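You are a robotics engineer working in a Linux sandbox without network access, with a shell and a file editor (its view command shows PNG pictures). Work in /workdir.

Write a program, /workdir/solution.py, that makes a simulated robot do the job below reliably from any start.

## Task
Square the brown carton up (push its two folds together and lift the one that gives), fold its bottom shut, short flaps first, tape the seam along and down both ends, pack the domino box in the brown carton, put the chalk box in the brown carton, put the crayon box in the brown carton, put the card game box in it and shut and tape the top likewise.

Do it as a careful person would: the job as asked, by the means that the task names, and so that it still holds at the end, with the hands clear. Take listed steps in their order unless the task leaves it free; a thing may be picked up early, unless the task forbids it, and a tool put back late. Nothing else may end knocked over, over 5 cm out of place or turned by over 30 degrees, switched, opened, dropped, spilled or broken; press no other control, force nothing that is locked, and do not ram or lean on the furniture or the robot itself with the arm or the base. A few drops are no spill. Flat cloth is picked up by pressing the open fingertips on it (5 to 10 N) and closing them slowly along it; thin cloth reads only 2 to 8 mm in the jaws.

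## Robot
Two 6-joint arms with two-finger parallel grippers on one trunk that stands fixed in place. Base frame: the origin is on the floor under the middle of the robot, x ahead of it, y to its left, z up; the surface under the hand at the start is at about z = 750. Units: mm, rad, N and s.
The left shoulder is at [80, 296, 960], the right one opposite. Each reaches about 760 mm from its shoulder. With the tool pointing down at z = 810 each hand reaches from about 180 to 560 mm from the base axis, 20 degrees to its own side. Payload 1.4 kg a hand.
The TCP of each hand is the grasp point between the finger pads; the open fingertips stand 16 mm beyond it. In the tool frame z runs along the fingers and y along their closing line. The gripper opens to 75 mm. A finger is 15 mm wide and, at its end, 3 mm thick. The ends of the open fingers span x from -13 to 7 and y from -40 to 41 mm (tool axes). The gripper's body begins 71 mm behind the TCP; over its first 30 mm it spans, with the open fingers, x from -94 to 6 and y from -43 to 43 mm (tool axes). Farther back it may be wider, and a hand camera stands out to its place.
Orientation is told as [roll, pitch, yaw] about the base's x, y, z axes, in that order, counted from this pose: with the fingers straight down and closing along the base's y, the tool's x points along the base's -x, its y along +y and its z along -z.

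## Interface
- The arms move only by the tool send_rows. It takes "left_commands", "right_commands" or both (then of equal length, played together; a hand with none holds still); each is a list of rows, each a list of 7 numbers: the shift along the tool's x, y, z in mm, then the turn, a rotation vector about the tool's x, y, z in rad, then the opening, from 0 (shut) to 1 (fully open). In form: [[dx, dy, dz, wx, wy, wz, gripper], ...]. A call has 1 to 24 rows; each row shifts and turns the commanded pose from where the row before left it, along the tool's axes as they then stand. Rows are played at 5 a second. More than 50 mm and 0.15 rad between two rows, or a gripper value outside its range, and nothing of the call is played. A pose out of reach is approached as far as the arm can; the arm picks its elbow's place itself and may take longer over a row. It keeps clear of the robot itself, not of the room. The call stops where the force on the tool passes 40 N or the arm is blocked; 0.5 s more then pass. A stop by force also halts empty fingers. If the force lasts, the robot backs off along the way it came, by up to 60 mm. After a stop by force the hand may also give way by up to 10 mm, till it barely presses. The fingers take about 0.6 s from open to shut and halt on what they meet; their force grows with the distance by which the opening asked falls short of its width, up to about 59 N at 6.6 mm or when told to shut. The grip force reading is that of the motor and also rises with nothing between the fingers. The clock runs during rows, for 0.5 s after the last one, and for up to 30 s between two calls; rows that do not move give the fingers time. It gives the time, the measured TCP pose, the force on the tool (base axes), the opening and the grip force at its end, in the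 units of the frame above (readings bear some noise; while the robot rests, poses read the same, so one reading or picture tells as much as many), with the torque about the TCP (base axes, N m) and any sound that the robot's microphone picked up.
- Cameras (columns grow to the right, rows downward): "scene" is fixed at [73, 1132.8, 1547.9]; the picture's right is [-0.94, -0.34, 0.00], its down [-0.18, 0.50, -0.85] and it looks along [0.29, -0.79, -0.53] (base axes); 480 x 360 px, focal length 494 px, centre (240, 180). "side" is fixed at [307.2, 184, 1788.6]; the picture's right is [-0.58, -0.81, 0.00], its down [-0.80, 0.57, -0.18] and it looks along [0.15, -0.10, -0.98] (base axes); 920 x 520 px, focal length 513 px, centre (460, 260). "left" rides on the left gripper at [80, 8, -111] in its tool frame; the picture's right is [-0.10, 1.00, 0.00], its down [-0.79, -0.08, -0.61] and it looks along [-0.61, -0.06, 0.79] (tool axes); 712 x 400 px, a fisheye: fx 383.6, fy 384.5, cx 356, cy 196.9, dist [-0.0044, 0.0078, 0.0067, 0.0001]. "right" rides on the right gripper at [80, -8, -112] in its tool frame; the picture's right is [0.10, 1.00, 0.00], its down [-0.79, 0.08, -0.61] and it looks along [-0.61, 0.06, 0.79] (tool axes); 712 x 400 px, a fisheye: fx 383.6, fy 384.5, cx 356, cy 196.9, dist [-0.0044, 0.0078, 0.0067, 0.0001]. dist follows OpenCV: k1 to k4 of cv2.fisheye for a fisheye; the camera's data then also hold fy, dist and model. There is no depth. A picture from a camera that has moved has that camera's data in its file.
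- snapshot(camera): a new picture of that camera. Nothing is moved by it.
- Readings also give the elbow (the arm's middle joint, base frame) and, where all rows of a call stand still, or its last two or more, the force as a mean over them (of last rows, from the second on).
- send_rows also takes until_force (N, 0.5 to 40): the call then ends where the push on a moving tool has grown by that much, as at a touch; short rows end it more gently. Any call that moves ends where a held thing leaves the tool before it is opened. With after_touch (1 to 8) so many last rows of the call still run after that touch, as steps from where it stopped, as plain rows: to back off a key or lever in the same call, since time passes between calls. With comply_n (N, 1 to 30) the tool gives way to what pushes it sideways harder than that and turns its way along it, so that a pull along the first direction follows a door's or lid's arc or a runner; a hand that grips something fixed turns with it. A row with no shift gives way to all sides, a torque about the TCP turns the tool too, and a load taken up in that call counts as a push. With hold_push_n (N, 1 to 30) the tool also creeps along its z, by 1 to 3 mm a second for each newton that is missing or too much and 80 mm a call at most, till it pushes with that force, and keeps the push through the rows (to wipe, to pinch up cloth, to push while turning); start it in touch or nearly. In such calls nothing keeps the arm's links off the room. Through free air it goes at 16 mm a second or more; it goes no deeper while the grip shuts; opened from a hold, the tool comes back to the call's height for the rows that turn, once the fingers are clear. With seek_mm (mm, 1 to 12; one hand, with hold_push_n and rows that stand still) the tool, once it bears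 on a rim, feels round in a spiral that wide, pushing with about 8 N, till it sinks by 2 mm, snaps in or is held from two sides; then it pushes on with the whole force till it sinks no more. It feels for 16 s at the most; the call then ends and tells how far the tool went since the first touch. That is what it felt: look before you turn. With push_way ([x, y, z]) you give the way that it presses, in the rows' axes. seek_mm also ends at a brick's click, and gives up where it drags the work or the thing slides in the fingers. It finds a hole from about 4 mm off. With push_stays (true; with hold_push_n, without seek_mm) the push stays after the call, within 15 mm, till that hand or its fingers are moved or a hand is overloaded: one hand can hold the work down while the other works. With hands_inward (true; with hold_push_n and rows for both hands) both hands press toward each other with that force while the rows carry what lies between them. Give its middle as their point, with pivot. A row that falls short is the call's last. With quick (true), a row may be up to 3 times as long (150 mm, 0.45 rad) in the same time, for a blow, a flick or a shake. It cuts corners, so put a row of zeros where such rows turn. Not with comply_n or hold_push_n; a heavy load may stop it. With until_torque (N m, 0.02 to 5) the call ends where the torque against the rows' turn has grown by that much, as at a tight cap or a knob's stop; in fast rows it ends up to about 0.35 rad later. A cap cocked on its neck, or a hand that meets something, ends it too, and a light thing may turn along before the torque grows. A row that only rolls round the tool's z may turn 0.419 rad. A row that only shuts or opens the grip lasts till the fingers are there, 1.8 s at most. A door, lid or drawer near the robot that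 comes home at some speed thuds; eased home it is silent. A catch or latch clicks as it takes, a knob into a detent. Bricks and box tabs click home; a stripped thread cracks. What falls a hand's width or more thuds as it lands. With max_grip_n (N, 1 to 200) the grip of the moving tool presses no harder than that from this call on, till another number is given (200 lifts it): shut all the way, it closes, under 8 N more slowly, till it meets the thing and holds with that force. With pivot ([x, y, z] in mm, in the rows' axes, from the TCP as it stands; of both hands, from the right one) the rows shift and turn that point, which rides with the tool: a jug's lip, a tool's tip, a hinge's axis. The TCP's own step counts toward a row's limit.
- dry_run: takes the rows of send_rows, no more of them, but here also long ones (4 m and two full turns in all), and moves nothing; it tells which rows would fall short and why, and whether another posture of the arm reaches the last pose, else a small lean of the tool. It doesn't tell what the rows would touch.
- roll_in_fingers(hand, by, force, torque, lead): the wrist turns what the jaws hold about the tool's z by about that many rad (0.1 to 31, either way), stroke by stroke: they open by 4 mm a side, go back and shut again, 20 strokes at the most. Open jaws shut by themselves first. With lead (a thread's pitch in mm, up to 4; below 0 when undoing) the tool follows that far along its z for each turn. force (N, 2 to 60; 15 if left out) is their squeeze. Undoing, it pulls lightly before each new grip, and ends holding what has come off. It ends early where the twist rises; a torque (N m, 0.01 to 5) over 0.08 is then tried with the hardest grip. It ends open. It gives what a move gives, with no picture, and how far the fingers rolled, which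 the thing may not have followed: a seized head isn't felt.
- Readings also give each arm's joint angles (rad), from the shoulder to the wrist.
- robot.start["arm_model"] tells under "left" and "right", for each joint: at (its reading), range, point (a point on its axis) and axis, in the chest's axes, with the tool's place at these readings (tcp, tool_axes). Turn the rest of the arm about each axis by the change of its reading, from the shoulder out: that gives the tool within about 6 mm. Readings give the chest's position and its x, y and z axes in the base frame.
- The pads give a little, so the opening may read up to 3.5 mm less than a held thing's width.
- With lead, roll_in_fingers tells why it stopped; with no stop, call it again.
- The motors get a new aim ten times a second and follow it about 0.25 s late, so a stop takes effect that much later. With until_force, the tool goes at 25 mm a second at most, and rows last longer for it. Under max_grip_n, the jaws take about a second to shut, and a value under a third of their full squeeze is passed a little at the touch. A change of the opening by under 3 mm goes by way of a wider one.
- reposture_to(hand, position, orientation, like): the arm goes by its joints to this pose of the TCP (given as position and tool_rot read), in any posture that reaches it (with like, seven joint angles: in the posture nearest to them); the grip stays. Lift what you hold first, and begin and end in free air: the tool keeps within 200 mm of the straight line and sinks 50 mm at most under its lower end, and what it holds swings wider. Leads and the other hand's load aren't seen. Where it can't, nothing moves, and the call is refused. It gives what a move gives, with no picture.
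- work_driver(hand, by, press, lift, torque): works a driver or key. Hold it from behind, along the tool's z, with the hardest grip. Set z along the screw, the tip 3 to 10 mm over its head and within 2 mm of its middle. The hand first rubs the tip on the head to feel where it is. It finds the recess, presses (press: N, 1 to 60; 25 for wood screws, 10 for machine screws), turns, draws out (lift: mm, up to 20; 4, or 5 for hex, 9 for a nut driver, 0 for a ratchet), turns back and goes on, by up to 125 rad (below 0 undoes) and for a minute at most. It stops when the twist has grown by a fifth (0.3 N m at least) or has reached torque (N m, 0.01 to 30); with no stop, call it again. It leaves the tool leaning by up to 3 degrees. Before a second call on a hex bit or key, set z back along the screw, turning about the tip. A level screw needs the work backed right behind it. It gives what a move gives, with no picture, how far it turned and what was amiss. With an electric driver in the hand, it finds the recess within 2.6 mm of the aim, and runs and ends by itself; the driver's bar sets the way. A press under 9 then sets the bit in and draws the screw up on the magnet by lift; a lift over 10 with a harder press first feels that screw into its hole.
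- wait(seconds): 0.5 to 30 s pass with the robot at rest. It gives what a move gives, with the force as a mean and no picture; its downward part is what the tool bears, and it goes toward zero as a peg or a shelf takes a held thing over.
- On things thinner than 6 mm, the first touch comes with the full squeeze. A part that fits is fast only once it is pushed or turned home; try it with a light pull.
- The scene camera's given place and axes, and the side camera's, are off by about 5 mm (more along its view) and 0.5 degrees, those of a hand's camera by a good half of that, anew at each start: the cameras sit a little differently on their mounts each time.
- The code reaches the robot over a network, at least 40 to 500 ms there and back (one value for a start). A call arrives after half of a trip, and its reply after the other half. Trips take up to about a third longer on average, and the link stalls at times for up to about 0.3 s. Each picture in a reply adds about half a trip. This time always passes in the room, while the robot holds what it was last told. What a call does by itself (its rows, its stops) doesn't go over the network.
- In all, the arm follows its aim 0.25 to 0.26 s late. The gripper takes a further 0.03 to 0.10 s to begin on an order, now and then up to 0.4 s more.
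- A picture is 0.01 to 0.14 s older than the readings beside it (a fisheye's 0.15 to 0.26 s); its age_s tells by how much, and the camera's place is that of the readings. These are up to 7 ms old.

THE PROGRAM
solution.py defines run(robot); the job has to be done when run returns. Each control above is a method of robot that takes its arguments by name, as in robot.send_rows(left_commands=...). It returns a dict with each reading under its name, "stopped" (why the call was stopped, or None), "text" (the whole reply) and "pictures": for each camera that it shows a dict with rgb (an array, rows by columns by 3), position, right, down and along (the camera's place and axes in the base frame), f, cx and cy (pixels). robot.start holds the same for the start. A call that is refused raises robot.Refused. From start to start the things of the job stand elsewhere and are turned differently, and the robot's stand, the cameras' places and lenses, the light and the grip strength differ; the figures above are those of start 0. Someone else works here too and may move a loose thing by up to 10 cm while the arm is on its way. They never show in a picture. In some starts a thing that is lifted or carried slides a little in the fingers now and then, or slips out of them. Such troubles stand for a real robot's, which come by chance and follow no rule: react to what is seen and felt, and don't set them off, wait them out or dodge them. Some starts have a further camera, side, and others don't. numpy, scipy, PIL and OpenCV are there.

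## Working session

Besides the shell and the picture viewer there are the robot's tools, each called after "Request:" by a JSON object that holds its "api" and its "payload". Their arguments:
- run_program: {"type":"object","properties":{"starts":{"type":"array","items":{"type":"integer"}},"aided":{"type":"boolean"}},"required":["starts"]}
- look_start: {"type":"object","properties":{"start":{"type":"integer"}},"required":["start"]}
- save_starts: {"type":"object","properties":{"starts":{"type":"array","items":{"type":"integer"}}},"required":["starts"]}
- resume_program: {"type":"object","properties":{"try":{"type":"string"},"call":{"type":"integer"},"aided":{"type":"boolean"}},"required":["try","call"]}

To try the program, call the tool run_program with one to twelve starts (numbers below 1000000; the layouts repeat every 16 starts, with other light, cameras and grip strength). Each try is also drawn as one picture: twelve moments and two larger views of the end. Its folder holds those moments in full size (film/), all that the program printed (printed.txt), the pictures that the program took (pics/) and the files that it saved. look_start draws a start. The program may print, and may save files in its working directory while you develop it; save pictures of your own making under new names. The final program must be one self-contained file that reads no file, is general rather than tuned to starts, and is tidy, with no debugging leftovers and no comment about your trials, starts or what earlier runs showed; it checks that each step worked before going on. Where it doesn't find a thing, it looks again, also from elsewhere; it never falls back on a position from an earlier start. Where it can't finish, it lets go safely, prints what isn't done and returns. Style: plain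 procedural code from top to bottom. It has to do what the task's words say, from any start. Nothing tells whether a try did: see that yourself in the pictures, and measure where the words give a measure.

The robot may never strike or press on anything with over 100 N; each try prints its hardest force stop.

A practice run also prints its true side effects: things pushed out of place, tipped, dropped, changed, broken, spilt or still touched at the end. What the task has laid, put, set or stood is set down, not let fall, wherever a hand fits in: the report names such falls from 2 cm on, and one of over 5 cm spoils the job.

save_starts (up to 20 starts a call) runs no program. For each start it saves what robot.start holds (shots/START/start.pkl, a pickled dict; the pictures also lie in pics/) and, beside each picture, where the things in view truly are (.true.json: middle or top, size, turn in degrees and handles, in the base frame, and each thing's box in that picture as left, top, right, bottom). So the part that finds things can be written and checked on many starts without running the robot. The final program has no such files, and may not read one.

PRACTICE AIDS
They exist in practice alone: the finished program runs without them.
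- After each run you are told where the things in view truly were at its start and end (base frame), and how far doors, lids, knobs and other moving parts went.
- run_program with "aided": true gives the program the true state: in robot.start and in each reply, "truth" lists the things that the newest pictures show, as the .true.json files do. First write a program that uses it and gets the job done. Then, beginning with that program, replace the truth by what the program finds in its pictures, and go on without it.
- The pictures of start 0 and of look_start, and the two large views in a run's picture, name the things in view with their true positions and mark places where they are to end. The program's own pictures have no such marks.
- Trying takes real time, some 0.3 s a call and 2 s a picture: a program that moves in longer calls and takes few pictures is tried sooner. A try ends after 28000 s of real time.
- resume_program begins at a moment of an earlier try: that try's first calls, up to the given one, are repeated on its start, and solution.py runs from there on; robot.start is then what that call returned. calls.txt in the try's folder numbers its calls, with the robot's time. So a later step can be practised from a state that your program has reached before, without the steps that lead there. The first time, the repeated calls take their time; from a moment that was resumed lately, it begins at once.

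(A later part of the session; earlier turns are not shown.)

```bash
cd /workdir; cat src/b_vision.py
```

```text
# ---------------------------------------------------------------- pictures

def project(view, points):
    """The pixels at which points appear."""
    local = (points - view['position']) @ view['axes']
    aside = np.hypot(local[..., 0], local[..., 1]) + 1e-9
    angle = np.arctan2(aside, local[..., 2])
    if view['dist'] is None:
        radius = np.tan(np.minimum(angle, 1.3))
    else:
        radius = angle * np.polyval([*view['dist'][::-1], 1], np.minimum(angle, 1.3) ** 2)
    return local[..., :2] * (radius / aside)[..., None] * view['focal'] + view['centre']


def sample(image, pixels):
    """An image's values at pixels; 0 outside it."""
    grid = pixels.reshape(-1, pixels.shape[-2], 2).astype(np.float32)
    values = cv2.remap(image, grid[..., 0], grid[..., 1], cv2.INTER_LINEAR)
    return values.reshape(pixels.shape[:-1] + image.shape[2:])


def robot_parts(camera):
    """Clouds of points, each round a part of the robot that may hide something from a camera."""
    parts = [block((-80, -425, 820), (160, 425, BEAM[3]))] if camera not in HANDS else []
    for hand in HANDS:
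        position, tool = pose(hand)
        inner = jaw_width(hand) / 2
        finger = np.vstack([block((-13, inner, 16), (7, inner + 4, 16)), block((-94, inner + 3, -58), (8, inner + 27, -71))])
        pieces = [finger, finger * vec(1, -1, 1), block((-96, -52, -71), (8, 52, -101))]
        if camera != hand:
            pieces += [block((-80, -40, -100), (-5, 40, -270)), block((-140, -36, -125), (-44, 36, -205)),
                       block((0, -18, -100), (100, 18, -138))]
            hinges = arm_chain(hand, arm_joints(hand, position, tool)[0])[2]
            shoulder, elbow, fore = (point for _, point in hinges[1:4])
            crook = elbow + about(hinges[2][0], -76) @ unit(fore - elbow) * 60
            parts += [np.vstack([point + LINK for point in link]) for link in ((shoulder, elbow), (elbow, crook, fore))]
        parts += [position + piece @ tool.T for piece in pieces]
    return parts


def camera_place(camera, picture):
    """A camera's true position and axes, and how these would change with each of its faults."""
    turn, _, back = np.linalg.svd(np.column_stack([picture[key] for key in ('right', 'down', 'along')]))
    position, turn, joints = vec(*picture['position']), turn @ back, np.zeros((6, 6))
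    if camera in HANDS:
        (read, read_tool), (true, tool) = read_pose(camera), pose(camera)
        position, turn = true + tool @ read_tool.T @ (position - read), tool @ read_tool.T @ turn
        hinges = arm_chain(camera, arm_joints(camera, true, tool)[0])[2]
        gauged, _, gauged_hinges = arm_chain(camera, GAUGED_JOINTS)
        joints = np.array([[*np.radians(np.cross(axis, position - point) - np.cross(gauged_axis, gauged - gauged_point)), *axis]
                           for (axis, point), (gauged_axis, gauged_point) in zip(hinges, gauged_hinges)]).T
    mount = block_diag(turn, turn)
    return shifted_camera(position, turn, mount @ world['faults'][camera][:6]), np.hstack([mount, joints])


def shifted_camera(position, turn, error):
    return position + error[:3], Rotation.from_rotvec(np.radians(error[3:])).as_matrix() @ turn


def corrected(view, error):
    """The view from a camera that is shifted and turned a little from its expected place."""
    position, turn = shifted_camera(*view['expected'], error)
    return {**view, 'error': error, 'position': position, 'axes': turn}


def as_view(camera, picture):
    """A picture with its colours balanced on grey things, and the mask of what the robot leaves in sight."""
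    expected, sway = camera_place(camera, picture)
    view = corrected({'name': camera, 'expected': expected, 'sway': sway, 'focal': vec(picture['f'], picture.get('fy', picture['f'])),
                      'centre': vec(picture['cx'], picture['cy']) - 0.5, 'dist': picture.get('dist')}, np.zeros(6))
    rgb = cv2.GaussianBlur(picture['rgb'].astype(np.float32), (0, 0), 0.8) + 4
    grey = rgb[(np.ptp(rgb, axis=2) < 0.22 * rgb.mean(axis=2)) & (abs(rgb.mean(axis=2) - 75) < 45)]
    if len(grey) > 500:
        rgb *= np.median(grey.mean(axis=1, keepdims=True) / grey, axis=0)
    channels = rgb @ CHANNELS.T.astype(np.float32)
    view['chroma'] = channels[..., 1:] / channels[..., :1]
    light = cv2.GaussianBlur(channels[..., 0], (0, 0), 2)[..., None]
    view['slopes'] = [cv2.Sobel(channels, -1, x, y, scale=1 / 8) / light for x, y in ((1, 0), (0, 1))]
    hidden = np.zeros(rgb.shape[:2], np.uint8)
    for part in robot_parts(camera):
        cloud = (part[:, None] + (part[None] - part[:, None]) * np.linspace(0, 0.5, 4)[:, None, None, None]).reshape(-1, 3)
        rays = cloud - view['position']
        cloud = cloud[rays @ view['axes'][:, 2] > 0.3 * np.linalg.norm(rays, axis=1)]
        if len(cloud) > 2:
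            cv2.fillConvexPoly(hidden, cv2.convexHull(project(view, cloud).astype(np.int32)), 1)
    hidden[[0, -1]], hidden[:, [0, -1]] = 1, 1
    view['clear'] = 1 - cv2.dilate(hidden, np.ones((7, 7), np.uint8)).astype(np.float32)
    return view


def look(cameras=CAMERAS):
    """New views from those of the cameras that there are."""
    dwell(0.5)
    return [as_view(camera, arms['robot'].snapshot(camera=camera)['pictures'][camera])
            for camera in cameras if camera in arms['cameras']]


def lookouts(cameras=CAMERAS):
    """Take the hands to one raised place after another, and give the views from each."""
    for joints in LOOKOUTS:
        aims = {hand: (*arm_chain(hand, joints * SIDE[hand] ** vec(1, 0, 0, 0, 1, 1))[:2], 1., ZERO) for hand in HANDS}
        aims = {hand: aim for hand, aim in aims.items()
                if not len(arms['held'][hand]) and distance_to_block(hand_points(hand, *aim[:2]), *world['bulk']).min() > 30}
        if aims:
            swing(**aims)
            yield look(cameras)


def look_round(found, complaint):
    """Look from here, and then from elsewhere, until something is found in the views."""
    if not found(look()) and not any(map(found, lookouts())):
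        raise Trouble(complaint)


def likeness(view, colour):
    """For each pixel, from 0 to 1, how well it has a colour."""
    hue, tolerance, weakest = COLOURS[colour]
    strength = np.linalg.norm(view['chroma'], axis=2)
    miss = abs(wrapped(np.degrees(np.arctan2(view['chroma'][..., 1], view['chroma'][..., 0])) - hue))
    return np.clip((strength - weakest) / 0.04 + 0.5, 0, 1) * np.clip((tolerance - miss) / 8 + 0.5, 0, 1)


# ---------------------------------------------------------------- fitting shapes to pictures
# A shape is an array of faces, each a parallelogram given by its four corners.

def placed(faces, x, y, yaw):
    return vec(x, y, 0) + faces @ about_z(yaw).T


def walls(ring, low, high):
    """Upright faces between the (x, y) points of a line."""
    return np.array([[(*a, low), (*b, low), (*b, high), (*a, high)] for a, b in zip(ring, ring[1:])], float)


def cuboid(low, high):
    ring = [(low[0], low[1]), (high[0], low[1]), (high[0], high[1]), (low[0], high[1])]
    return np.vstack([walls(ring + ring[:1], low[2], high[2]), [[(*corner, z) for corner in ring] for z in (high[2], low[2])]])


def disc(centre, radius):
    rim = [centre + heading(angle) * radius for angle in range(0, 360, 20)]
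    return np.array([[rim[k - 1], rim[k], rim[k + 8], rim[k + 9]] for k in range(9)])


def spread_over(faces, spacing):
    """Points all over a shape."""
    points = []
    for a, b, _, d in faces:
        u, v = ((np.arange(count) + 0.5) / count for count in (int(np.linalg.norm(end - a) / spacing) + 1 for end in (b, d)))
        points.append((a + u[:, None, None] * (b - a) + v[:, None] * (d - a)).reshape(-1, 3))
    return np.vstack(points)


def lead_of(faces, origin, points):
    """How far before each point a shape cuts the line of sight to it; -inf where the line misses."""
    corner, a, b = faces[:, 0], faces[:, 1] - faces[:, 0], faces[:, 3] - faces[:, 0]
    normal = np.cross(a, b)
    rays = points - origin
    share = ((corner - origin) * normal).sum(axis=1) / (rays @ normal.T + 1e-9)
    hits = origin + share[..., None] * rays[:, None] - corner
    scale = (normal ** 2).sum(axis=1, keepdims=True)
    inside = [abs((hits * dual / scale).sum(axis=2) - 0.5) < 0.5 for dual in (np.cross(b, normal), np.cross(normal, a))]
    return np.where(inside[0] & inside[1] & (share > 0), 1 - share, -np.inf).max(axis=1) * np.linalg.norm(rays, axis=1)


def edge_marks(faces, spacing):
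    """Marks along a shape's edges, each as the numbers of the edge's two corners and a share of the way."""
    corners, done, marks = faces.reshape(-1, 3), set(), []
    for first in range(len(corners)):
        second = first - first % 4 + (first + 1) % 4
        middle = tuple(np.round(corners[first] + corners[second]))
        count = int(np.linalg.norm(corners[second] - corners[first]) / spacing + 0.7) * (middle not in done)
        done.add(middle)
        marks += [(first, second, (k + 0.5) / count) for k in range(count)]
    return np.array(marks)


def marked(faces, marks):
    """The points at marks, and the ways along their edges."""
    a, b = (faces.reshape(-1, 3)[marks[:, k].astype(int)] for k in (0, 1))
    return a + (b - a) * marks[:, 2:], (b - a) / np.linalg.norm(b - a, axis=1, keepdims=True)


def match_edges(view, faces, marks, colour, reach, screen):
    """Look within reach across a shape's visible edges for the edges in a picture.

    Gives the marks in sight, and for each the pixel found, the picture's normal in mm a pixel, and how clear the edge is.
    """
    points, ways = marked(faces, marks)
    across = np.cross(ways, points - view['position'])
    slant = np.linalg.norm(across, axis=1) / np.linalg.norm(points - view['position'], axis=1)
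    across /= np.linalg.norm(across, axis=1, keepdims=True) + 1e-9
    sides = [np.isfinite(lead_of(faces, view['position'], points + across * step)) * 1. for step in (2, -2)]
    inward = sides[0] - sides[1]
    pixels = project(view, points)
    seen = (lead_of(screen, view['position'], points) < 5) & (sample(view['clear'], pixels) > 0.9) & (slant > 0.25)
    if colour != 'cardboard':
        seen &= inward != 0
    if not seen.any():
        return marks[seen], np.zeros((0, 2)), np.zeros((0, 2)), np.zeros(0)
    points, ways, across, inward, pixels = (part[seen] for part in (points, ways, across, inward, pixels))
    along = project(view, points + ways) - pixels
    normal = along[:, ::-1] * vec(1, -1) / np.linalg.norm(along, axis=1, keepdims=True)
    scale = ((project(view, points + across) - pixels) * normal).sum(axis=1, keepdims=True)
    offsets = np.linspace(-reach, reach, 21 + 2 * reach)
    probes = pixels[:, None] + (normal * scale)[:, None] * offsets[:, None]
    slope = sum(sample(view['slopes'][k], probes + along[:, None] * step) * (normal * np.sign(scale))[:, None, k, None]
                for k in (0, 1) for step in (-3, 0, 3)) / 3
    if colour == 'cardboard':
        strength = np.hypot(slope[..., 0] * 0.3, slope[..., 1])
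    else:
        strength = slope[..., 1:] @ heading(EDGE_HUES[colour])[:2] * inward[:, None]
    strength = strength * sample(view['clear'], probes)
    peaks = np.pad((strength[:, 1:-1] >= strength[:, :-2]) & (strength[:, 1:-1] >= strength[:, 2:]), ((0, 0), (1, 1)))
    clearness = np.maximum(0, 1 - 0.006 / np.maximum(strength, 1e-6)) * peaks
    best = np.arange(len(points)), (clearness * np.exp(-(offsets / reach) ** 2 / 2)).argmax(axis=1)
    return marks[seen], probes[best], normal / scale, clearness[best]


def fit(views, parts, guess, spread, reaches, screen=NO_SHAPE, faults=None):
    """Adjust some numbers, and the cameras' places, until shapes lie on their edges in the pictures.

    parts(numbers) gives (shape, colour, spacing of marks) for each thing, and spread tells how far the guess may be off.
    Each column of faults is a further way in which the cameras may be off together.
    Gives the numbers, the share of the last thing's edges that were found, and the amount of each fault.
    """
    count = len(guess)
    prior = np.concatenate([guess, np.zeros(6 * len(views))])
    state = np.concatenate([guess] + [view['error'] for view in views])
    freedom = np.diag(np.concatenate([spread] + [HAND_JITTER if view['name'] in HANDS else FIXED_JITTER for view in views]))
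    if faults is not None:
        freedom = np.hstack([freedom, np.pad(faults, ((count, 0), (0, 0)))])
    marks = [edge_marks(faces, spacing) for faces, _, spacing in parts(guess)]

    def misses(things, camera, matches):
        return np.concatenate([((project(camera, marked(faces, found[0])[0]) - found[1]) * found[2]).sum(axis=1)
                               for (faces, _, _), found in zip(things, matches)])

    for reach in reaches:
        things, nudged = parts(state[:count]), [parts(state[:count] + nudge) for nudge in np.eye(count) * 0.01]
        solid = np.vstack([faces for faces, _, _ in things] + [screen])
        miss, clearness, last, by_numbers, by_camera = [], [], [], [], []
        for view in views:
            matches = [match_edges(view, faces, spots, colour, reach, solid) for (faces, colour, _), spots in zip(things, marks)]
            miss.append(misses(things, view, matches))
            clearness += [found[3] for found in matches]
            last += [np.full(len(found[3]), found is matches[-1]) for found in matches]
            by_numbers.append(np.reshape([misses(other, view, matches) - miss[-1] for other in nudged], (count, len(miss[-1]))).T)
            by_camera.append(np.transpose([misses(things, corrected(view, view['error'] + nudge), matches) - miss[-1]
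                                           for nudge in np.eye(6) * 0.01]))
        slopes = np.hstack([np.vstack(by_numbers), block_diag(*by_camera)]) / 0.01
        miss, clearness, last = np.concatenate(miss), np.concatenate(clearness), np.concatenate(last)
        at_prior, pulls = miss - slopes @ (state - prior), slopes @ freedom
        for width in np.linspace(0.6, 0.2, 6) * max(reach, 6):
            weighted = pulls.T * clearness / (1 + (miss / width) ** 2) ** 2 / 16
            amounts = -np.linalg.solve(weighted @ pulls + np.eye(len(weighted)), weighted @ at_prior)
            miss = at_prior + pulls @ amounts
        state = prior + freedom @ amounts
        views[:] = [corrected(view, error) for view, error in zip(views, state[count:].reshape(-1, 6))]
    return state[:count], (last & (clearness > 0.3) & (abs(miss) < 2.5)).sum() / (last.sum() + 10), amounts[len(state):]


def search(views, maps, points, weights, xs, ys, yaws):
    """The score, place and yaw, out of a grid, at which points fall best on the views' maps."""
    places = np.array([(x, y, 0) for x in xs for y in ys])
    best = (-np.inf,)
    for yaw in yaws:
        cloud = places[:, None] + points @ about_z(yaw).T
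        scores = sum(sample(image * view['clear'], project(view, cloud)) @ weights for view, image in zip(views, maps))
        best = max(best, (scores.max() / abs(weights).sum(), *places[scores.argmax(), :2], yaw))
    return best


def around(middle, reach, step):
    return middle + np.arange(-reach, reach + 1, step)


# ---------------------------------------------------------------- the board

def mat_faces(room=0.):
    x, y = np.array(BOARD_SIZE) / 2 - 12.5 + room
    return np.array([[(x, y, BOARD_TOP), (-x, y, BOARD_TOP), (-x, -y, BOARD_TOP), (x, -y, BOARD_TOP)]])


def mat_part():
    centre, yaw = world['board']
    return placed(mat_faces(), *centre[:2], yaw), 'mat', 20


def find_board(views):
    """Find the dark mat in its wooden frame, and from its edges in all the views the faults of cameras and joints."""
    rings = [marked(mat_faces(room), edge_marks(mat_faces(), 50))[0] for room in (-22, 22)]
    maps = [cv2.blur(1 - 2 * np.clip((view['chroma'][..., 0] - 0.03) / 0.05, 0, 1), (5, 5)) for view in views]
    _, *place = search(views, maps, np.vstack(rings), np.repeat([1., -1.], len(rings[0])),
                       around(450, 160, 10), around(0, 240, 10), around(0, 12, 3))
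    spreads = {camera: HAND_FAULTS if camera in HANDS else FIXED_FAULTS for camera in CAMERAS}
    faults = np.vstack([np.hstack([view['sway'] * spreads[camera] * (camera == view['name']) for camera in CAMERAS]) for view in views])
    (x, y, yaw), support, amounts = fit(views, lambda place: [(placed(mat_faces(), *place), 'mat', 16)], place, (30, 30, 5),
                                        (60, 45, 30, 20, 12, 8, 5, 4), faults=faults)
    if support < 0.45:
        return False
    world['board'] = vec(x, y, 0), yaw
    for camera, amount in zip(CAMERAS, amounts.reshape(-1, 12)):
        world['faults'][camera] = world['faults'][camera] + amount * spreads[camera]
    views[:] = [corrected({**view, 'expected': (view['position'], view['axes'])}, np.zeros(6)) for view in views]
    world['debug'] = support
    return True


def on_whole_board(step):
    centre = world['board'][0]
    return around(centre[0], BOARD_SIZE[0] / 2 + 20, step), around(centre[1], BOARD_SIZE[1] / 2 + 20, step)


def near(centre, reach, step):
    return around(centre[0], reach, step), around(centre[1], reach, step)


# ---------------------------------------------------------------- boxes and tape gun

def box_faces(name):
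    length, width, height = BOXES[name]
    return cuboid((-length / 2, -width / 2, BOARD_TOP), (length / 2, width / 2, BOARD_TOP + height))


def gun_faces():
    """The red parts, and the tape, in the gun's axes."""
    hub = GUN_HUB + vec(6, 1, 0)
    roll = [(hub + heading(angle) * 54)[:2] for angle in range(0, 361, 20)]
    return (np.vstack([disc(hub + UP * 26, 37), cuboid((-292, 22, -19), (-167, 42, 19))]),
            np.vstack([walls(roll, -24, 24), disc(hub + UP * 24, 54), disc(hub - UP * 24, 54)]))


def lying(faces):
    """A part of the gun as it lies, from the foot of its hub."""
    return faces - GUN_HUB + UP * GUN_LYING_Z


def hide(view, faces):
    """A mask without what a shape covers."""
    mask = np.ones_like(view['clear'])
    for face in faces:
        rim = np.vstack([np.linspace(face[k - 1], face[k], 6) for k in range(4)])
        cv2.fillPoly(mask, [project(view, rim).astype(np.int32)], 0)
    return cv2.erode(mask, np.ones((9, 9), np.uint8))


def filled(mask):
    """Each patch of a mask filled out to its convex outline, as a box is without its print."""
    patches = np.zeros_like(mask)
    for contour in cv2.findContours((mask > 0.5).astype(np.uint8), cv2.RETR_EXTERNAL, cv2.CHAIN_APPROX_SIMPLE)[0]:
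        if cv2.contourArea(contour) > 12:
            cv2.fillConvexPoly(patches, cv2.convexHull(contour), 1)
    return patches


def locate_box(views, name, places):
    faces = box_faces(name)
    gun = placed(lying(np.vstack(gun_faces())), *world['gun'][0][:2], world['gun'][1])
    maps = [filled(likeness(view, name) * (hide(view, gun) if name == 'domino box' else 1)) for view in views]
    points = spread_over(faces[:5], 24)
    weights = np.ones(len(points))
    _, x, y, _ = search(views, maps, points, weights, *places, (0, 60, 120))
    score, *place = search(views, maps, points, weights, *near((x, y), 36, 6), range(0, 180, 10))
    if score < 0.3:
        return False
    plain = [{**view, 'slopes': [slope * (1 - cv2.erode(patch, np.ones((9, 9), np.uint8)))[..., None] for slope in view['slopes']]}
             for view, patch in zip(views, maps)]
    (x, y, yaw), support, _ = fit(plain, lambda place: [mat_part(), (placed(faces, *place), name, 6)], place, (20, 20, 20),
                                  (16, 10, 6, 4), np.vstack([world['shape'], gun]))
    world['debug'] = score, support
    if support > 0.45:
        world['boxes'][name] = vec(x, y, 0), yaw
    return support > 0.45


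def find_box(name):
    look_round(lambda views: locate_box(views, name, on_whole_board(14)), f'the {name} is not to be seen')


def see_box(name, hand):
    return locate_box(look((hand, 'scene', 'side')), name, near(world['boxes'][name][0], 110, 12))


def locate_gun(views, places):
    red, tape = (lying(faces) for faces in gun_faces())
    maps = [likeness(view, 'red') - likeness(view, 'tape') for view in views]
    clouds = [spread_over(red[:9], 20), spread_over(red[[-2]], 10), spread_over(tape[:18:2], 30)]
    points = np.vstack(clouds)
    weights = np.concatenate([np.full(len(cloud), sign / len(cloud)) for cloud, sign in zip(clouds, (1, 1, -1))])
    _, x, y, _ = search(views, maps, points, weights, *places, range(0, 360, 60))
    score, *place = search(views, maps, points, weights, *near((x, y), 24, 6), range(-180, 180, 5))
    if score < 0.3:
        return False
    (x, y, yaw), support, _ = fit(list(views), lambda place: [mat_part(), (placed(red, *place), 'red', 6)], place, (20, 20, 15),
                                  (14, 9, 6, 4), np.vstack([world['shape'], placed(tape[:18] - UP * 8, *place)]))
    world['debug'] = score, support
    if support > 0.35:
        world['gun'] = vec(x, y, 0), yaw
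    return support > 0.35


def find_gun():
    look_round(lambda views: locate_gun(views, on_whole_board(14)), 'the tape gun is not to be seen')


def see_gun():
    return locate_gun(look(('right', 'scene', 'side')), near(world['gun'][0], 110, 12))


def roller_error(views):
    """How far the held gun's roller is from where it should be, as the gun has slid and sagged in the fingers."""
    position, tool = pose('right')
    place, grip = gun_grip(True)
    red, roll = gun_faces()
    tape = np.vstack([roll, walls([(-55, 66), (-8, -8), (0, -12), (9, -8), (12, 0)], -24, 24)])

    def held(points, shift_x, shift_y, shift_z, sag):
        return position + ((points - place) @ about_y(sag).T + vec(shift_x, shift_y, shift_z)) @ grip @ tool.T

    numbers, support, _ = fit(list(views), lambda numbers: [mat_part(), (held(red, *numbers), 'red', 8), (held(tape, *numbers), 'tape', 6)],
                              np.zeros(4), (5, 2, 2, 2.5), (14, 10, 6, 4), world['shape'])
    world['debug'] = numbers, support
    return held(ZERO, *numbers) - roller_position() if support > 0.25 else ZERO


# ---------------------------------------------------------------- carton

def carton_faces(corner=90., upper=(0, 0, 0, 0), thickness=2.):
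    """Walls, upper flaps and lower flaps about the carton's middle: its long walls run along x, and it is open along z.

    Each four come in the order long, short, long, short.
    """
    ring = [vec(a * LENGTH / 2, b * thickness, 0) + heading(corner) * b * 70 for a, b in ((1, 1), (-1, 1), (-1, -1), (1, -1), (1, 1))]
    sides, ups, downs = [], [], []
    for k, (a, b) in enumerate(zip(ring, ring[1:])):
        hinge, inward = UP * (HEIGHT / 2 + 3.5 * (1 - k % 2)), np.cross(UP, unit(b - a))
        sides.append([a - hinge, b - hinge, b + hinge, a + hinge])
        for flaps, sign, angle in ((ups, 1, upper[k]), (downs, -1, 0)):
            reach = (UP * sign * cos(radians(angle)) + inward * sin(radians(angle))) * (FLAP + 1.5)
            flaps.append([a + hinge * sign, b + hinge * sign, b + hinge * sign + reach, a + hinge * sign + reach])
    return np.array(sides + ups + downs)


def tube_faces(x, y, yaw, angle):
    """The carton lying open-ended on a long wall, its short walls risen by an angle."""
    faces = carton_faces(180 - angle, thickness=3.5)[..., [2, 0, 1]]
    return placed(faces + UP * (BOARD_TOP + 3.5) + corner_offset(angle) / 2, x, y, yaw)


def side_faces(x, y, way):
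    """The carton lying on a long wall with its shut bottom ahead."""
    return placed(carton_faces(upper=(90, 90, 90, 90))[..., [2, 0, 1]] + UP * (BOARD_TOP + WIDTH / 2), x, y, way - 90)


def standing_faces(level, x, y, way, corner, *flaps):
    faces = carton_faces(corner, flaps) if level == BOTTOM_UP_Z else carton_faces(corner, flaps)[:8]
    return placed(faces + UP * level, x, y, way)


def is_shut():
    return min(world['flaps']) > 85


def carton_family(posture):
    """For a posture: the shape, the headings to try, guesses at its further numbers, and how far all may be off."""
    if posture == LYING:
        return tube_faces, around(0, 50, 10), [(2,), (25,), (45,), (65,), (86,)], (20, 20, 6, 8)
    if posture == ON_SIDE:
        return side_faces, around(90, 50, 10), [()], (20, 20, 8)
    return partial(standing_faces, posture), range(0, 180, 10), [(89, *world['flaps'])], (20, 20, 8, 1.5, *[0.3 if is_shut() else 6] * 4)


def best_place(views, faces, places, yaws):
    """Where a shape of the carton covers the most cardboard and the least of anything else."""
    maps = [cv2.blur(likeness(view, 'cardboard') * 2 - 1, (5, 5)) for view in views]
    points = spread_over(faces, 60)
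    return search(views, maps, points, np.ones(len(points)), *places, yaws)[1:]


def fit_carton(views, posture, guess, reaches=(28, 20, 12, 7, 4)):
    """The support and the numbers of the carton's shape in a posture, and the views as adjusted to it."""
    shape, _, _, spread = carton_family(posture)
    views = list(views)
    numbers, support, _ = fit(views, lambda numbers: [mat_part(), (shape(*numbers), 'cardboard', 12)], guess, spread, reaches)
    return support, list(numbers), posture, views


def refit_flaps(views, level, numbers):
    """Where an upper flap is not seen as expected, try it at all other angles."""
    def support(flap, angle):
        faces = standing_faces(level, *numbers[:4 + flap], angle, *numbers[5 + flap:])
        marks = edge_marks(faces, 12)
        marks = marks[marks[:, 0] // 4 == 4 + flap]
        clearness = np.concatenate([match_edges(view, faces, marks, 'cardboard', 3, faces)[3] for view in views])
        return (clearness > 0.4).sum() / (len(clearness) + 10)

    for flap in (0, 2, 1, 3):
        expected = support(flap, numbers[4 + flap])
        if expected < 0.6:
            best, angle = max((support(flap, angle), angle) for angle in range(-12, 130, 4))
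            if best > max(0.55, expected + 0.15):
                numbers[4 + flap] = angle
    return fit_carton(views, level, numbers, (12, 7, 4))


def note_carton(posture, numbers):
    """Keep the carton's place, its shape, and the block round it that the hands have to pass."""
    x, y, yaw = numbers[:3]
    world['posture'], world['shape'] = posture, carton_family(posture)[0](*numbers)
    if posture == LYING:
        world['tube'] = vec(x, y, 0), yaw, numbers[3]
    else:
        world['carton'] = vec(x, y, 0), yaw % 180
        world['flaps'] = numbers[4:] or world['flaps']
    local = world['shape'].reshape(-1, 3) @ about_z(yaw)
    low, high = local.min(axis=0), local.max(axis=0)
    world['bulk'] = (about_z(yaw) @ flat(low + high) / 2, yaw, (high - low)[:2], high[2]) if high[2] > BOARD_TOP + 40 else NOTHING


def locate_carton(views, postures):
    """Find the carton in whichever of the postures fits best, near its expected place if it has one."""
    guesses = []
    for posture in postures:
        shape, yaws, rests, _ = carton_family(posture)
        expected = world['tube' if posture == LYING else 'carton']
        if expected:
            guesses += [(posture, vec(*expected[0][:2], expected[1], *rest)) for rest in rests]
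        places = near(expected[0], 130, 13) if expected else on_whole_board(16)
        guesses += [(posture, vec(*best_place(views, shape(0, 0, 0, *rest), places, yaws), *rest)) for rest in rests[:None if expected else 1]]
    trials = []
    for nudge in [ZERO] + [heading(angle) * 26 + UP * 7 * (-1) ** k for k, angle in enumerate(range(0, 360, 45))]:
        trials += [fit_carton(views, posture, guess + np.pad(nudge, (0, len(guess) - 3))) for posture, guess in guesses]
        support, numbers, posture, fitted = max(trials, key=lambda trial: trial[0])
        if support > 0.56:
            break
    if posture in (BOTTOM_UP_Z, UPRIGHT_Z) and not is_shut():
        support, numbers, _, fitted = refit_flaps(fitted, posture, numbers)
    world['debug'] = support, [round(trial[0], 2) for trial in trials]
    if support > 0.48:
        note_carton(posture, numbers)
        views[:] = fitted
    return support > 0.48


def see_carton(*postures):
    look_round(lambda views: locate_carton(views, postures), 'the carton is not to be seen as it should stand')


def tube_stays():
    centre, yaw, angle = world['tube']
    support, numbers, _, _ = fit_carton(look(), LYING, [*centre[:2], yaw, angle])
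    world['debug'] = support, numbers
    return support > 0.4 and np.linalg.norm(numbers[:2] - centre[:2]) < 10 and abs(numbers[2] - yaw) < 4


def colour_share(views, colour, points):
    """The share of some points on or in the carton at which at least one view shows a colour."""
    shown = [sample(likeness(view, colour) * view['clear'], project(view, points))
             * (lead_of(world['shape'], view['position'], points) < 3) for view in views]
    return (np.max(shown, axis=0) > 0.4).mean()


def survey():
    """Find the board, and with it the faults of cameras and joints, and then the things on it."""
    views = [as_view(camera, picture) for camera, picture in arms['robot'].start['pictures'].items()]
    for count, more in enumerate(lookouts(HANDS)):
        views += more + (look(('scene', 'side')) if count == 1 else [])
        if count >= 3 and find_board(views):
            break
    else:
        raise Trouble('the board is not to be seen')
    views = views[len(arms['cameras']):]
    if not locate_carton(views, [LYING]):
        see_carton(LYING)
    if not locate_gun(views, on_whole_board(14)):
        find_gun()
    for name in BOXES:
        if not locate_box(views, name, on_whole_board(14)):
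            find_box(name)
```

```bash
cd /workdir; sed -n 1,420p src/c_steps.py
```

```text
# ---------------------------------------------------------------- loose boxes

def outline(centre, yaw, size, spacing=15.):
    xs = np.linspace(-size[0] / 2, size[0] / 2, int(size[0] / spacing) + 2)
    ys = np.linspace(-size[1] / 2, size[1] / 2, int(size[1] / spacing) + 2)
    return flat(centre) + np.array([(x, y, 0) for x in xs for y in ys]) @ about_z(yaw).T


def gap(points, area):
    """How far the nearest of the points lies outside a rectangle (centre, yaw, size)."""
    centre, yaw, size = area
    beyond = np.abs((points - centre) @ about_z(yaw))[..., :2] - np.array(size[:2]) / 2
    return (np.linalg.norm(np.maximum(beyond, 0), axis=-1) + np.minimum(beyond.max(axis=-1), 0)).min(axis=-1)


def on_board(points):
    centre, yaw = world['board']
    return (np.array(BOARD_SIZE) / 2 - np.abs((points - centre) @ about_z(yaw))[..., :2]).min(axis=(-1, -2))


def box_areas(but=None):
    return [(*world['boxes'][name], BOXES[name]) for name in world['boxes'] if name != but]


def gun_areas(hub, yaw):
    turn = about_z(yaw)
    return [(hub, yaw, (112, 112)), (hub + turn @ vec(80, -42, 0), yaw - 25, (95, 55)),
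            (hub + turn @ vec(-115, -25, 0), yaw, (135, 30))]


def work_areas():
    """Where the carton is tipped and turned."""
    spot = world['spot']
    return [(spot, 90, (236, 268)), (spot, 122, (240, 180)), (spot, TAPING_HEADING, (240, 180)),
            (spot + vec(0, -235, 0), 0, (150, 70))]


def box_tool(yaw, pitch=0., tilt=0.):
    """Tool axes over a box, with the camera toward yaw and lowered by pitch."""
    return about_z(yaw) @ about_x(tilt) @ about_y(pitch) @ np.diag([1., -1., -1.])


def box_grip(name, centre, yaw, pitch, tilt, along):
    return (flat(centre) + heading(yaw) * along + UP * (BOARD_TOP + max(BOXES[name][2], 28) - 1),
            box_tool(yaw, pitch, tilt), min(1., (BOXES[name][1] + 26) / 75), ZERO)


def hand_room(aim, bulk, but, beam_gap=12.):
    """Free room round a hand that is down on the board."""
    tips = aim[0] + block((-26, -aim[2] * 37.5 - 6, 0), (7, aim[2] * 37.5 + 6, 0)) @ aim[1].T
    hand = aim[0] + HAND_OUTLINE @ aim[1].T
    return min([gap(tips, area) for area in box_areas(but) + gun_areas(*world['gun'])]
               + [distance_to_block(hand, *bulk).min() - 12, distance_to_block(hand, *left_fence()).min() - 12,
                  (distance_to_block(hand, *BEAM) - np.where(HAND_OUTLINE[:, 0] < -40, 22, 2)).min() - beam_gap,
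                  distance_to_block(tips, *BEAM).min() - 8 - beam_gap])


def choose_grip(name, centre, yaw, packing, hands, bulk):
    """The cost, hand and attitude (yaw, pitch, tilt) of the best grip on a box, or None."""
    along, wanted = grip_style(name, packing)
    choices = []
    for hand in hands:
        for way in (yaw, yaw + 180):
            for pitch, tilt in sorted(((pitch, tilt) for pitch in (-8, 0, 8, 14, 20) for tilt in (0, 6, -6, 12, -12)),
                                      key=lambda angles: abs(angles[0] - wanted) + 2 * abs(angles[1])):
                aim = box_grip(name, centre, way, pitch, tilt, along)
                if margin(hand, aim) > 0.12 and hand_room(aim, bulk, name) > 0:
                    cost = abs(pitch - wanted) + 2 * abs(tilt) + np.linalg.norm(flat(centre - ARM_BASE[hand])) / 10
                    choices.append((cost - 10 * min(margin(hand, aim), 0.4), hand, (way, pitch, tilt)))
                    break
    return min(choices, default=None)


def grip_style(name, packing):
    """How far from its middle a box is held, and the hand's pitch.

    To be packed it is held by one end, so that the other hangs lower and is set down first.
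    """
    return (BOXES[name][0] / 2 - 15, PACKING[name][2]) if packing else (0., 0)


def hover(hand, aim, height):
    return within_reach(hand, shifted(aim, UP * height))


def approach(hand, aim, height):
    make_way(hand, aim[0])
    swing(**{hand: hover(hand, aim, height + 30)})
    move(rest=1, **{hand: [hover(hand, aim, height)]})


def lift_away(hand):
    move(step=40, **{hand: [hover(hand, arms['aim'][hand], 80)]})


def drag_box(name):
    """Push a box that cannot be gripped where it lies to a place where it can."""
    centre, yaw = world['boxes'][name]
    points = outline(centre, yaw, BOXES[name])
    others = box_areas(name) + gun_areas(*world['gun']) + [world['bulk'][:3]]
    choices = []
    for hand, skew, ahead, clearance in product(HANDS, range(0, 360, 15), (True, False), (15, 4, -10)):
        way = heading(yaw + skew)
        tool, edge = (box_tool(yaw + skew, 12), 7) if ahead else (box_tool(yaw + skew + 180, -8), -13)
        behind = flat(centre) + way * (((points - centre) @ way).min() - clearance) + UP * (BOARD_TOP + 10)
        start = within_reach(hand, fingertip(behind, tool, 0.35, edge=edge))
        if margin(hand, start) < 0.1 or start[1][2, 2] > -0.6 or hand_room(start, world['bulk'], name, 0) < 0:
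            continue
        for travel in (35, 55, 80, 110, 150):
            end = within_reach(hand, fingertip(behind + way * (travel + clearance), tool, 0.35, edge=edge))
            room = min([gap(points + way * travel * k, area) for area in others for k in (0.5, 1)]
                       + [on_board(points + way * travel) + 10, hand_room(end, world['bulk'], name, 0) + 10])
            if margin(hand, end) > 0.1 and room > 0:
                cost = travel + 2 * abs(wrapped(skew, 90)) - 5 * min(room, 15) - 6 * clearance
                choices.append((cost, len(choices), hand, start, end, centre + way * travel * 0.85))
    for _, _, hand, start, end, goal in sorted(choices):
        if choose_grip(name, goal, yaw, True, HANDS, world['bulk']):
            approach(hand, start, 70)
            move(step=12, **{hand: [start]})
            move(step=12, rest=1, **{hand: [end]})
            world['boxes'][name] = goal, yaw
            lift_away(hand)
            withdraw(hand)
            return
    raise Trouble(f'the {name} is out of reach')


def pick_box(name, packing, hands=HANDS):
    """Grip a box and lift it; gives the hand and its pitch."""
    along = grip_style(name, packing)[0]
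    for _ in range(6):
        find_box(name)
        choice = (choose_grip(name, *world['boxes'][name], packing, hands, world['bulk'])
                  or choose_grip(name, *world['boxes'][name], packing, HANDS, world['bulk']))
        if choice is None:
            drag_box(name)
            continue
        _, hand, (way, pitch, tilt) = choice
        expected = world['boxes'][name][0]
        approach(hand, box_grip(name, expected, way, pitch, tilt, along), 100)
        if see_box(name, hand) and np.linalg.norm(world['boxes'][name][0] - expected) < 30:
            centre, yaw = world['boxes'][name]
            way += wrapped(yaw - way, 180)
            aim = box_grip(name, centre, way, pitch, tilt, along)
            if margin(hand, aim) > 0 and hand_room(aim, world['bulk'], name) > -10:
                above = hover(hand, aim, 40)
                move(**{hand: [above]})
                move(step=15, rest=1, **{hand: [shifted(aim, flat(settle(hand, above)))]})
                settle(hand, aim, 4.)
                set_jaws(hand, 0., BOX_GRIP)
                move(step=20, **{hand: [hover(hand, (*aim[:2], 0., ZERO), 55)]})
                if holds_box(name, hand):
                    arms['held'][hand] = (box_corners(name, centre, way) - aim[0]) @ aim[1]
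                    return hand, pitch
                move(step=15, **{hand: [(*aim[:2], 0., ZERO)]} if jaw_width(hand) > 5 else {hand: [above]})
                set_jaws(hand, 1.)
        lift_away(hand)
        withdraw(hand)
    raise Trouble(f'the {name} could not be gripped')


def holds_box(name, hand):
    return -6 < jaw_width(hand) - BOXES[name][1] < 4


def parking_place(name, hand, pitch, areas):
    """The cost, centre and yaw of a free place outside the areas from which a box can later be packed."""
    start = world['boxes'][name][0]
    hub, gun_yaw = world['gun']
    solid = box_areas(name) + gun_areas(hub, gun_yaw)
    standing = world['spot'], 90, (LENGTH + 20, WIDTH + 20), BOARD_TOP + 175
    centres = outline(*world['board'], BOARD_SIZE, 15.)
    choices = []
    for yaw in range(0, 180, 15):
        points = centres[:, None] + outline(ZERO, yaw, BOXES[name], 25.)
        cost = (np.linalg.norm(centres - flat(start), axis=1) + 40 * np.maximum(0, 5 - on_board(points))
                - 40 * np.minimum(np.min([gap(points, area) for area in solid], axis=0), 20)
                - 20 * np.minimum(np.min([gap(points, area) for area in areas], axis=0), 15)
                - 3 * np.minimum(gap(points, (hub - heading(gun_yaw) * 50, gun_yaw, (220, 110))), 50))
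        choices += [(cost[k], tuple(centres[k]), yaw) for k in range(len(centres))
                    if np.linalg.norm(flat(centres[k] - ARM_BASE[hand])) < 530]
    for cost, centre, yaw in sorted(choices)[:1500]:
        for way in (yaw, yaw - 180):
            aim = box_grip(name, vec(*centre), way, pitch, 0, 0)
            if margin(hand, aim) > 0.2 and hand_room(aim, world['bulk'], name) > 0 and choose_grip(
                    name, vec(*centre), way, True, HANDS, standing):
                return cost, vec(*centre), way
    return np.inf, start, world['boxes'][name][1]


def move_box_clear(name, areas):
    hand = min(HANDS, key=lambda hand: parking_place(name, hand, 0, areas)[0])
    hand, pitch = pick_box(name, False, [hand])
    _, centre, yaw = parking_place(name, hand, pitch, areas)
    aim = box_grip(name, centre, yaw, pitch, 0, 0)
    holding = (*aim[:2], 0., ZERO)
    approach(hand, holding, 60)
    move(step=15, rest=1, **{hand: [shifted(holding, flat(settle(hand, hover(hand, holding, 60))) - UP * 2)]})
    set_jaws(hand, aim[2])
    arms['held'][hand] = []
    world['boxes'][name] = centre, yaw
    lift_away(hand)
    withdraw(hand)


def clear_areas(areas, also_taken=()):
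    for name in list(world['boxes']):
        if min(gap(outline(*world['boxes'][name], BOXES[name]), area) for area in areas) < 0:
            move_box_clear(name, areas + list(also_taken))


# ---------------------------------------------------------------- squaring up

def flat_area(centre, yaw, room=0.):
    """The flat carton, from the middle of the long wall that it lies on."""
    return centre - heading(yaw + 90) * 70, yaw, (241 + 2 * room, 340 + 2 * room)


def fold_areas(centre, yaw):
    """Where the fingers come down beside the flat carton's two folds."""
    turn = about_z(yaw)
    return [(centre + turn @ vec(0, 130, 0), yaw, (70, 60)), (centre + turn @ vec(45, 190, 0), yaw, (110, 80)),
            (centre + turn @ vec(20, -262, 0), yaw, (90, 44))]


def swept_areas(goal, goal_yaw):
    """Where the flat carton and the fingers pass on its way to a goal."""
    start, start_yaw, _ = world['tube']
    places = [(start + (goal - start) * share, start_yaw + (goal_yaw - start_yaw) * share) for share in (0, 0.5, 1)]
    return ([flat_area(*place, 12) for place in places[1:]]
            + [(centre + about_z(yaw) @ vec(8, side * 190 - 70, 0), yaw, (60, 44)) for centre, yaw in places for side in (1, -1)])


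def squaring_place():
    """The nearest place on the board where both arms have room and can push hard on the folds."""
    centre, yaw, _ = world['tube']
    board = world['board'][0]
    nearest = max(385., board[0] - 75)
    goal = vec(np.clip(centre[0], nearest, nearest + 20), np.clip(centre[1], -25, min(105., board[1] + 85)), 0)
    return (centre, yaw) if np.linalg.norm(goal - centre) < 22 and abs(yaw) < 7 else (goal, 0.)


def at_folds(centre, yaw, out=0., up=2., push=0., press=0.):
    """Upright shut fingers of both hands at the flat carton's two folds."""
    across = heading(yaw + 90)
    return {hand: within_reach(hand, fingertip(flat(centre) + across * (SIDE[hand] * (173 + out) - 70) + UP * (BOARD_TOP + up),
                                               box_tool(yaw + 180), 0., -across * SIDE[hand] * push - UP * press), -across)
            for hand in HANDS}


def hover_both(station, height):
    return {hand: hover(hand, aim, height) for hand, aim in station.items()}


def slide_flat_carton(goal, goal_yaw):
    """Take the flat carton lightly between its folds and draw it over the board."""
    for _ in range(3):
        expected, yaw, _ = world['tube']
        swing(**hover_both(at_folds(expected, yaw, 18), 110))
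        see_tube()
        if np.linalg.norm(world['tube'][0] - expected) < 25:
            break
    centre, yaw, _ = world['tube']
    move_both([at_folds(centre, yaw, 18, up) for up in (50, 17)], step=25)
    move_both([at_folds(centre, yaw, 18, -4)], step=3.5)
    move_both([at_folds(centre, yaw, push=3, press=1.5), at_folds(centre, yaw, push=7, press=1)], step=6, rest=1)
    move_both([at_folds(centre + (goal - centre) * share, yaw + (goal_yaw - yaw) * share, up=5, push=7)
               for share in np.linspace(0, 1, 5)], step=10, rest=2)
    move_both([at_folds(goal, goal_yaw, up=4), at_folds(goal, goal_yaw, 14, 10)], step=12)
    move_both([hover_both(at_folds(goal, goal_yaw, 18), 90)])
    world['tube'] = goal, goal_yaw, 0.
    withdraw(*HANDS)
    see_tube()


def corner_offset(angle):
    """From the right-hand fold on the board to the corner that rises, in the lying carton's axes."""
    return vec(0, -140 * cos(radians(angle)), 140 * sin(radians(angle)))


def at_left_fold(turn, point, force=ZERO, lean=48.):
    tool = turn @ about_x(-lean) @ np.diag([-1., 1., -1.])
    return within_reach('left', fingertip(point, tool, 0., turn @ force), -turn[:, 1])


def at_right_fold(turn, point, force=ZERO, risen=0.):
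    tool = turn @ axes(vec(0.05 + 0.35 * risen, 0.09, -1), vec(-1, 0, 0))
    return within_reach('right', fingertip(point, tool, 0., turn @ force), -turn[:, 1])


def left_fold():
    centre, yaw, _ = world['tube']
    return about_z(yaw), flat(centre) + UP * BOARD_TOP + heading(yaw + 90) * 100


def felt(hand, point, way):
    """The point, moved along a way to where the hand's fingers are."""
    return point + way * ((tip_position(hand) - point) @ way)


def open_tube(lean):
    """Push the two folds together and lift the right one, which gives, until the walls stand."""
    turn, fold = left_fold()
    across = turn[:, 1]

    def left(point, force=ZERO):
        return at_left_fold(turn, point, force, lean)

    for _ in range(3):
        expected = fold
        swing(left=left(fold + across * 18 + UP * 110), right=at_right_fold(turn, fold - across * 358 + UP * 110))
        see_tube()
        turn, fold = left_fold()
        across = turn[:, 1]
        if np.linalg.norm(fold - expected) < 25:
            break
    corner = fold + turn @ (corner_offset(world['tube'][2]) - vec(0, 200, 0)) * vec(1, 1, 0)
    move(step=25, left=[left(fold + across * 18 + UP * z) for z in (50, 17)],
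         right=[at_right_fold(turn, corner - across * 18 + UP * z) for z in (50, 17)])
    move(step=3.5, left=[left(fold + across * 18 - UP * 5)], right=[at_right_fold(turn, corner - across * 18 - UP * 4)])
    move(step=6, rest=1, left=[left(fold + UP * 2, vec(0, -4, -2.5))], right=[at_right_fold(turn, corner + UP * 2, vec(0, 4, -1.5))])
    fold, corner = felt('left', fold, across), felt('right', corner, across)
    if abs((fold - corner) @ across - 342) > 16:
        move(left=[hover('left', left(fold + across * 18), 60)], right=[hover('right', at_right_fold(turn, corner - across * 18), 60)])
        return

    def raise_corner(stations, step):
        lefts, rights = [], []
        for angle, push in stations:
            way = unit(vec(0, 200, 0) - corner_offset(angle))
            lefts.append(left(fold + UP * 2, vec(0, -push * way[1], -2)))
            rights.append(at_right_fold(turn, corner + across * 140 + turn @ corner_offset(angle) + UP * (3 - angle / 8),
                                        way * push, min(1., angle / 70)))
        move(step=step, rest=1, left=lefts, right=rights)

    try:
        raise_corner(((0, 12),), 14)
        raise_corner(((4, 22), (5, 33), (5, 33), (7, 33), (9, 33), (9, 33), (15, 24), (22, 17), (30, 12), (42, 9)), 15)
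        opened = np.linalg.norm(tip_position('left') - tip_position('right')) < 331
        if not opened:
            raise_corner(((22, 12), (3, 8)), 14)
    except Stopped:
        opened = False
    if not opened:
        move(left=[left(fold + across * 18 + UP * 5)], right=[at_right_fold(turn, corner - across * 18 + UP * 5)])
        move(**{hand: [hover(hand, arms['aim'][hand], 60)] for hand in HANDS})
        return
    raise_corner(((60, 6), (78, 5), (95, 4.5)), 14)
    fold = felt('left', fold, across)
    move(step=16, rest=1, left=[left(fold + UP * 2, vec(0, 0, -2))],
         right=[at_right_fold(turn, fold + turn @ corner_offset(angle) - UP * 8 - across * (200 + back), ZERO, 1.)
                for angle, back in ((70, 0), (50, 5), (35, 15), (20, 30))])
    move(left=[left(fold + across * 20 + UP * 40), left(fold + across * 45 + UP * 90)], right=[hover('right', arms['aim']['right'], 70)])
    world['tube'] = fold - across * 100, world['tube'][1], 45.
    world['bulk'] = fold - across * 160, world['tube'][1], (242, 320), BOARD_TOP + 110


def set_creases(most):
    """Fold the walls well past square, so that they stay square when they spring back."""
    turn, fold = left_fold()
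    across, sprung = turn[:, 1], world['tube'][2]
    tool = turn @ axes(vec(0.25, 0.58, -1), vec(-1, 0, 0))

    def hook(angle, force=ZERO, up=0., back=0.):
        lead = fold + turn @ corner_offset(angle) + UP * (7 + up) + across * (36 - 200 - back)
        return within_reach('right', fingertip(lead - tool[:, 1] * 21.5, tool, 40 / 75, turn @ force), -tool[:, 1])

    def prop(out, up, force=ZERO):
        return at_left_fold(turn, fold + across * out + UP * up, force, 40.)

    swing(left=prop(45, 100), right=hook(sprung, up=65, back=15))
    move(left=[prop(20, 50), prop(14, 17)], right=[hook(sprung, up=45, back=15), hook(sprung, up=25, back=15)])
    move(step=4, left=[prop(10, -3)], right=[hook(sprung, up=3, back=15)])
    move(step=12, rest=1, left=[prop(2, 2, vec(0, 0, -2))], right=[hook(sprung, up=3)])
    move(step=12, rest=1, left=[prop(0, 2, vec(0, -3, -2))],
         right=[hook(angle, vec(0, 2, 0), 2) for angle in np.arange(sprung + 12, 75, 15)]
         + [hook(max(80, sprung), vec(0, 3, -1)), hook(95, vec(0, 3, -6))])
    fold = felt('left', fold, across) - across * 2
    move(step=20, rest=1, left=[prop(90, 75)], right=[hook(95, vec(0, 2, -6))])
    move(step=12, rest=1, right=[hook(angle, vec(0, 1.5, -6)) for angle in np.linspace(100, most, 4)])
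    dwell(CREASE_TIME)
    move(step=12, rest=1, right=[hook(angle, -UP * push) for angle, push in ((120, 5), (112, 4), (95, 3))]
         + [hook(85, up=8, back=12), hook(75, up=30, back=25)])
    move(right=[hover('right', arms['aim']['right'], 50)])
    world['tube'] = fold - across * 100, world['tube'][1], 85.
    world['bulk'] = *world['tube'][:2], (242, 215), BOARD_TOP + 145


def place_flat_carton():
    """Make room for the work and bring the flat carton to where it can be squared."""
    for _ in range(3):
        centre, yaw, _ = world['tube']
        goal, goal_yaw = squaring_place()
        swept = swept_areas(goal, goal_yaw) if goal is not centre else []
        clear_areas(work_areas() + fold_areas(goal, goal_yaw) + swept, [flat_area(centre, yaw)])
        if not swept:
            break
        slide_flat_carton(goal, goal_yaw)


def square_up():
    leans, overs = [48, 48, 53, 44, 50, 46], [135, 142, 146]
    while world['tube'][2] < (80 if len(overs) > 1 else 74):
        if not leans or not overs:
            raise Trouble('the carton does not stay square')
        if world['tube'][2] < 15:
            place_flat_carton()
            open_tube(leans.pop(0))
        else:
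            set_creases(overs.pop(0))
        withdraw(*HANDS)
        see_tube()


# ---------------------------------------------------------------- turning the carton over

def pointing_in(hand):
    """Tool axes of a hand that points at the carton from its own side."""
    return leaning(heading(-92 * SIDE[hand]), 60) @ about_z(-60 * SIDE[hand])
```

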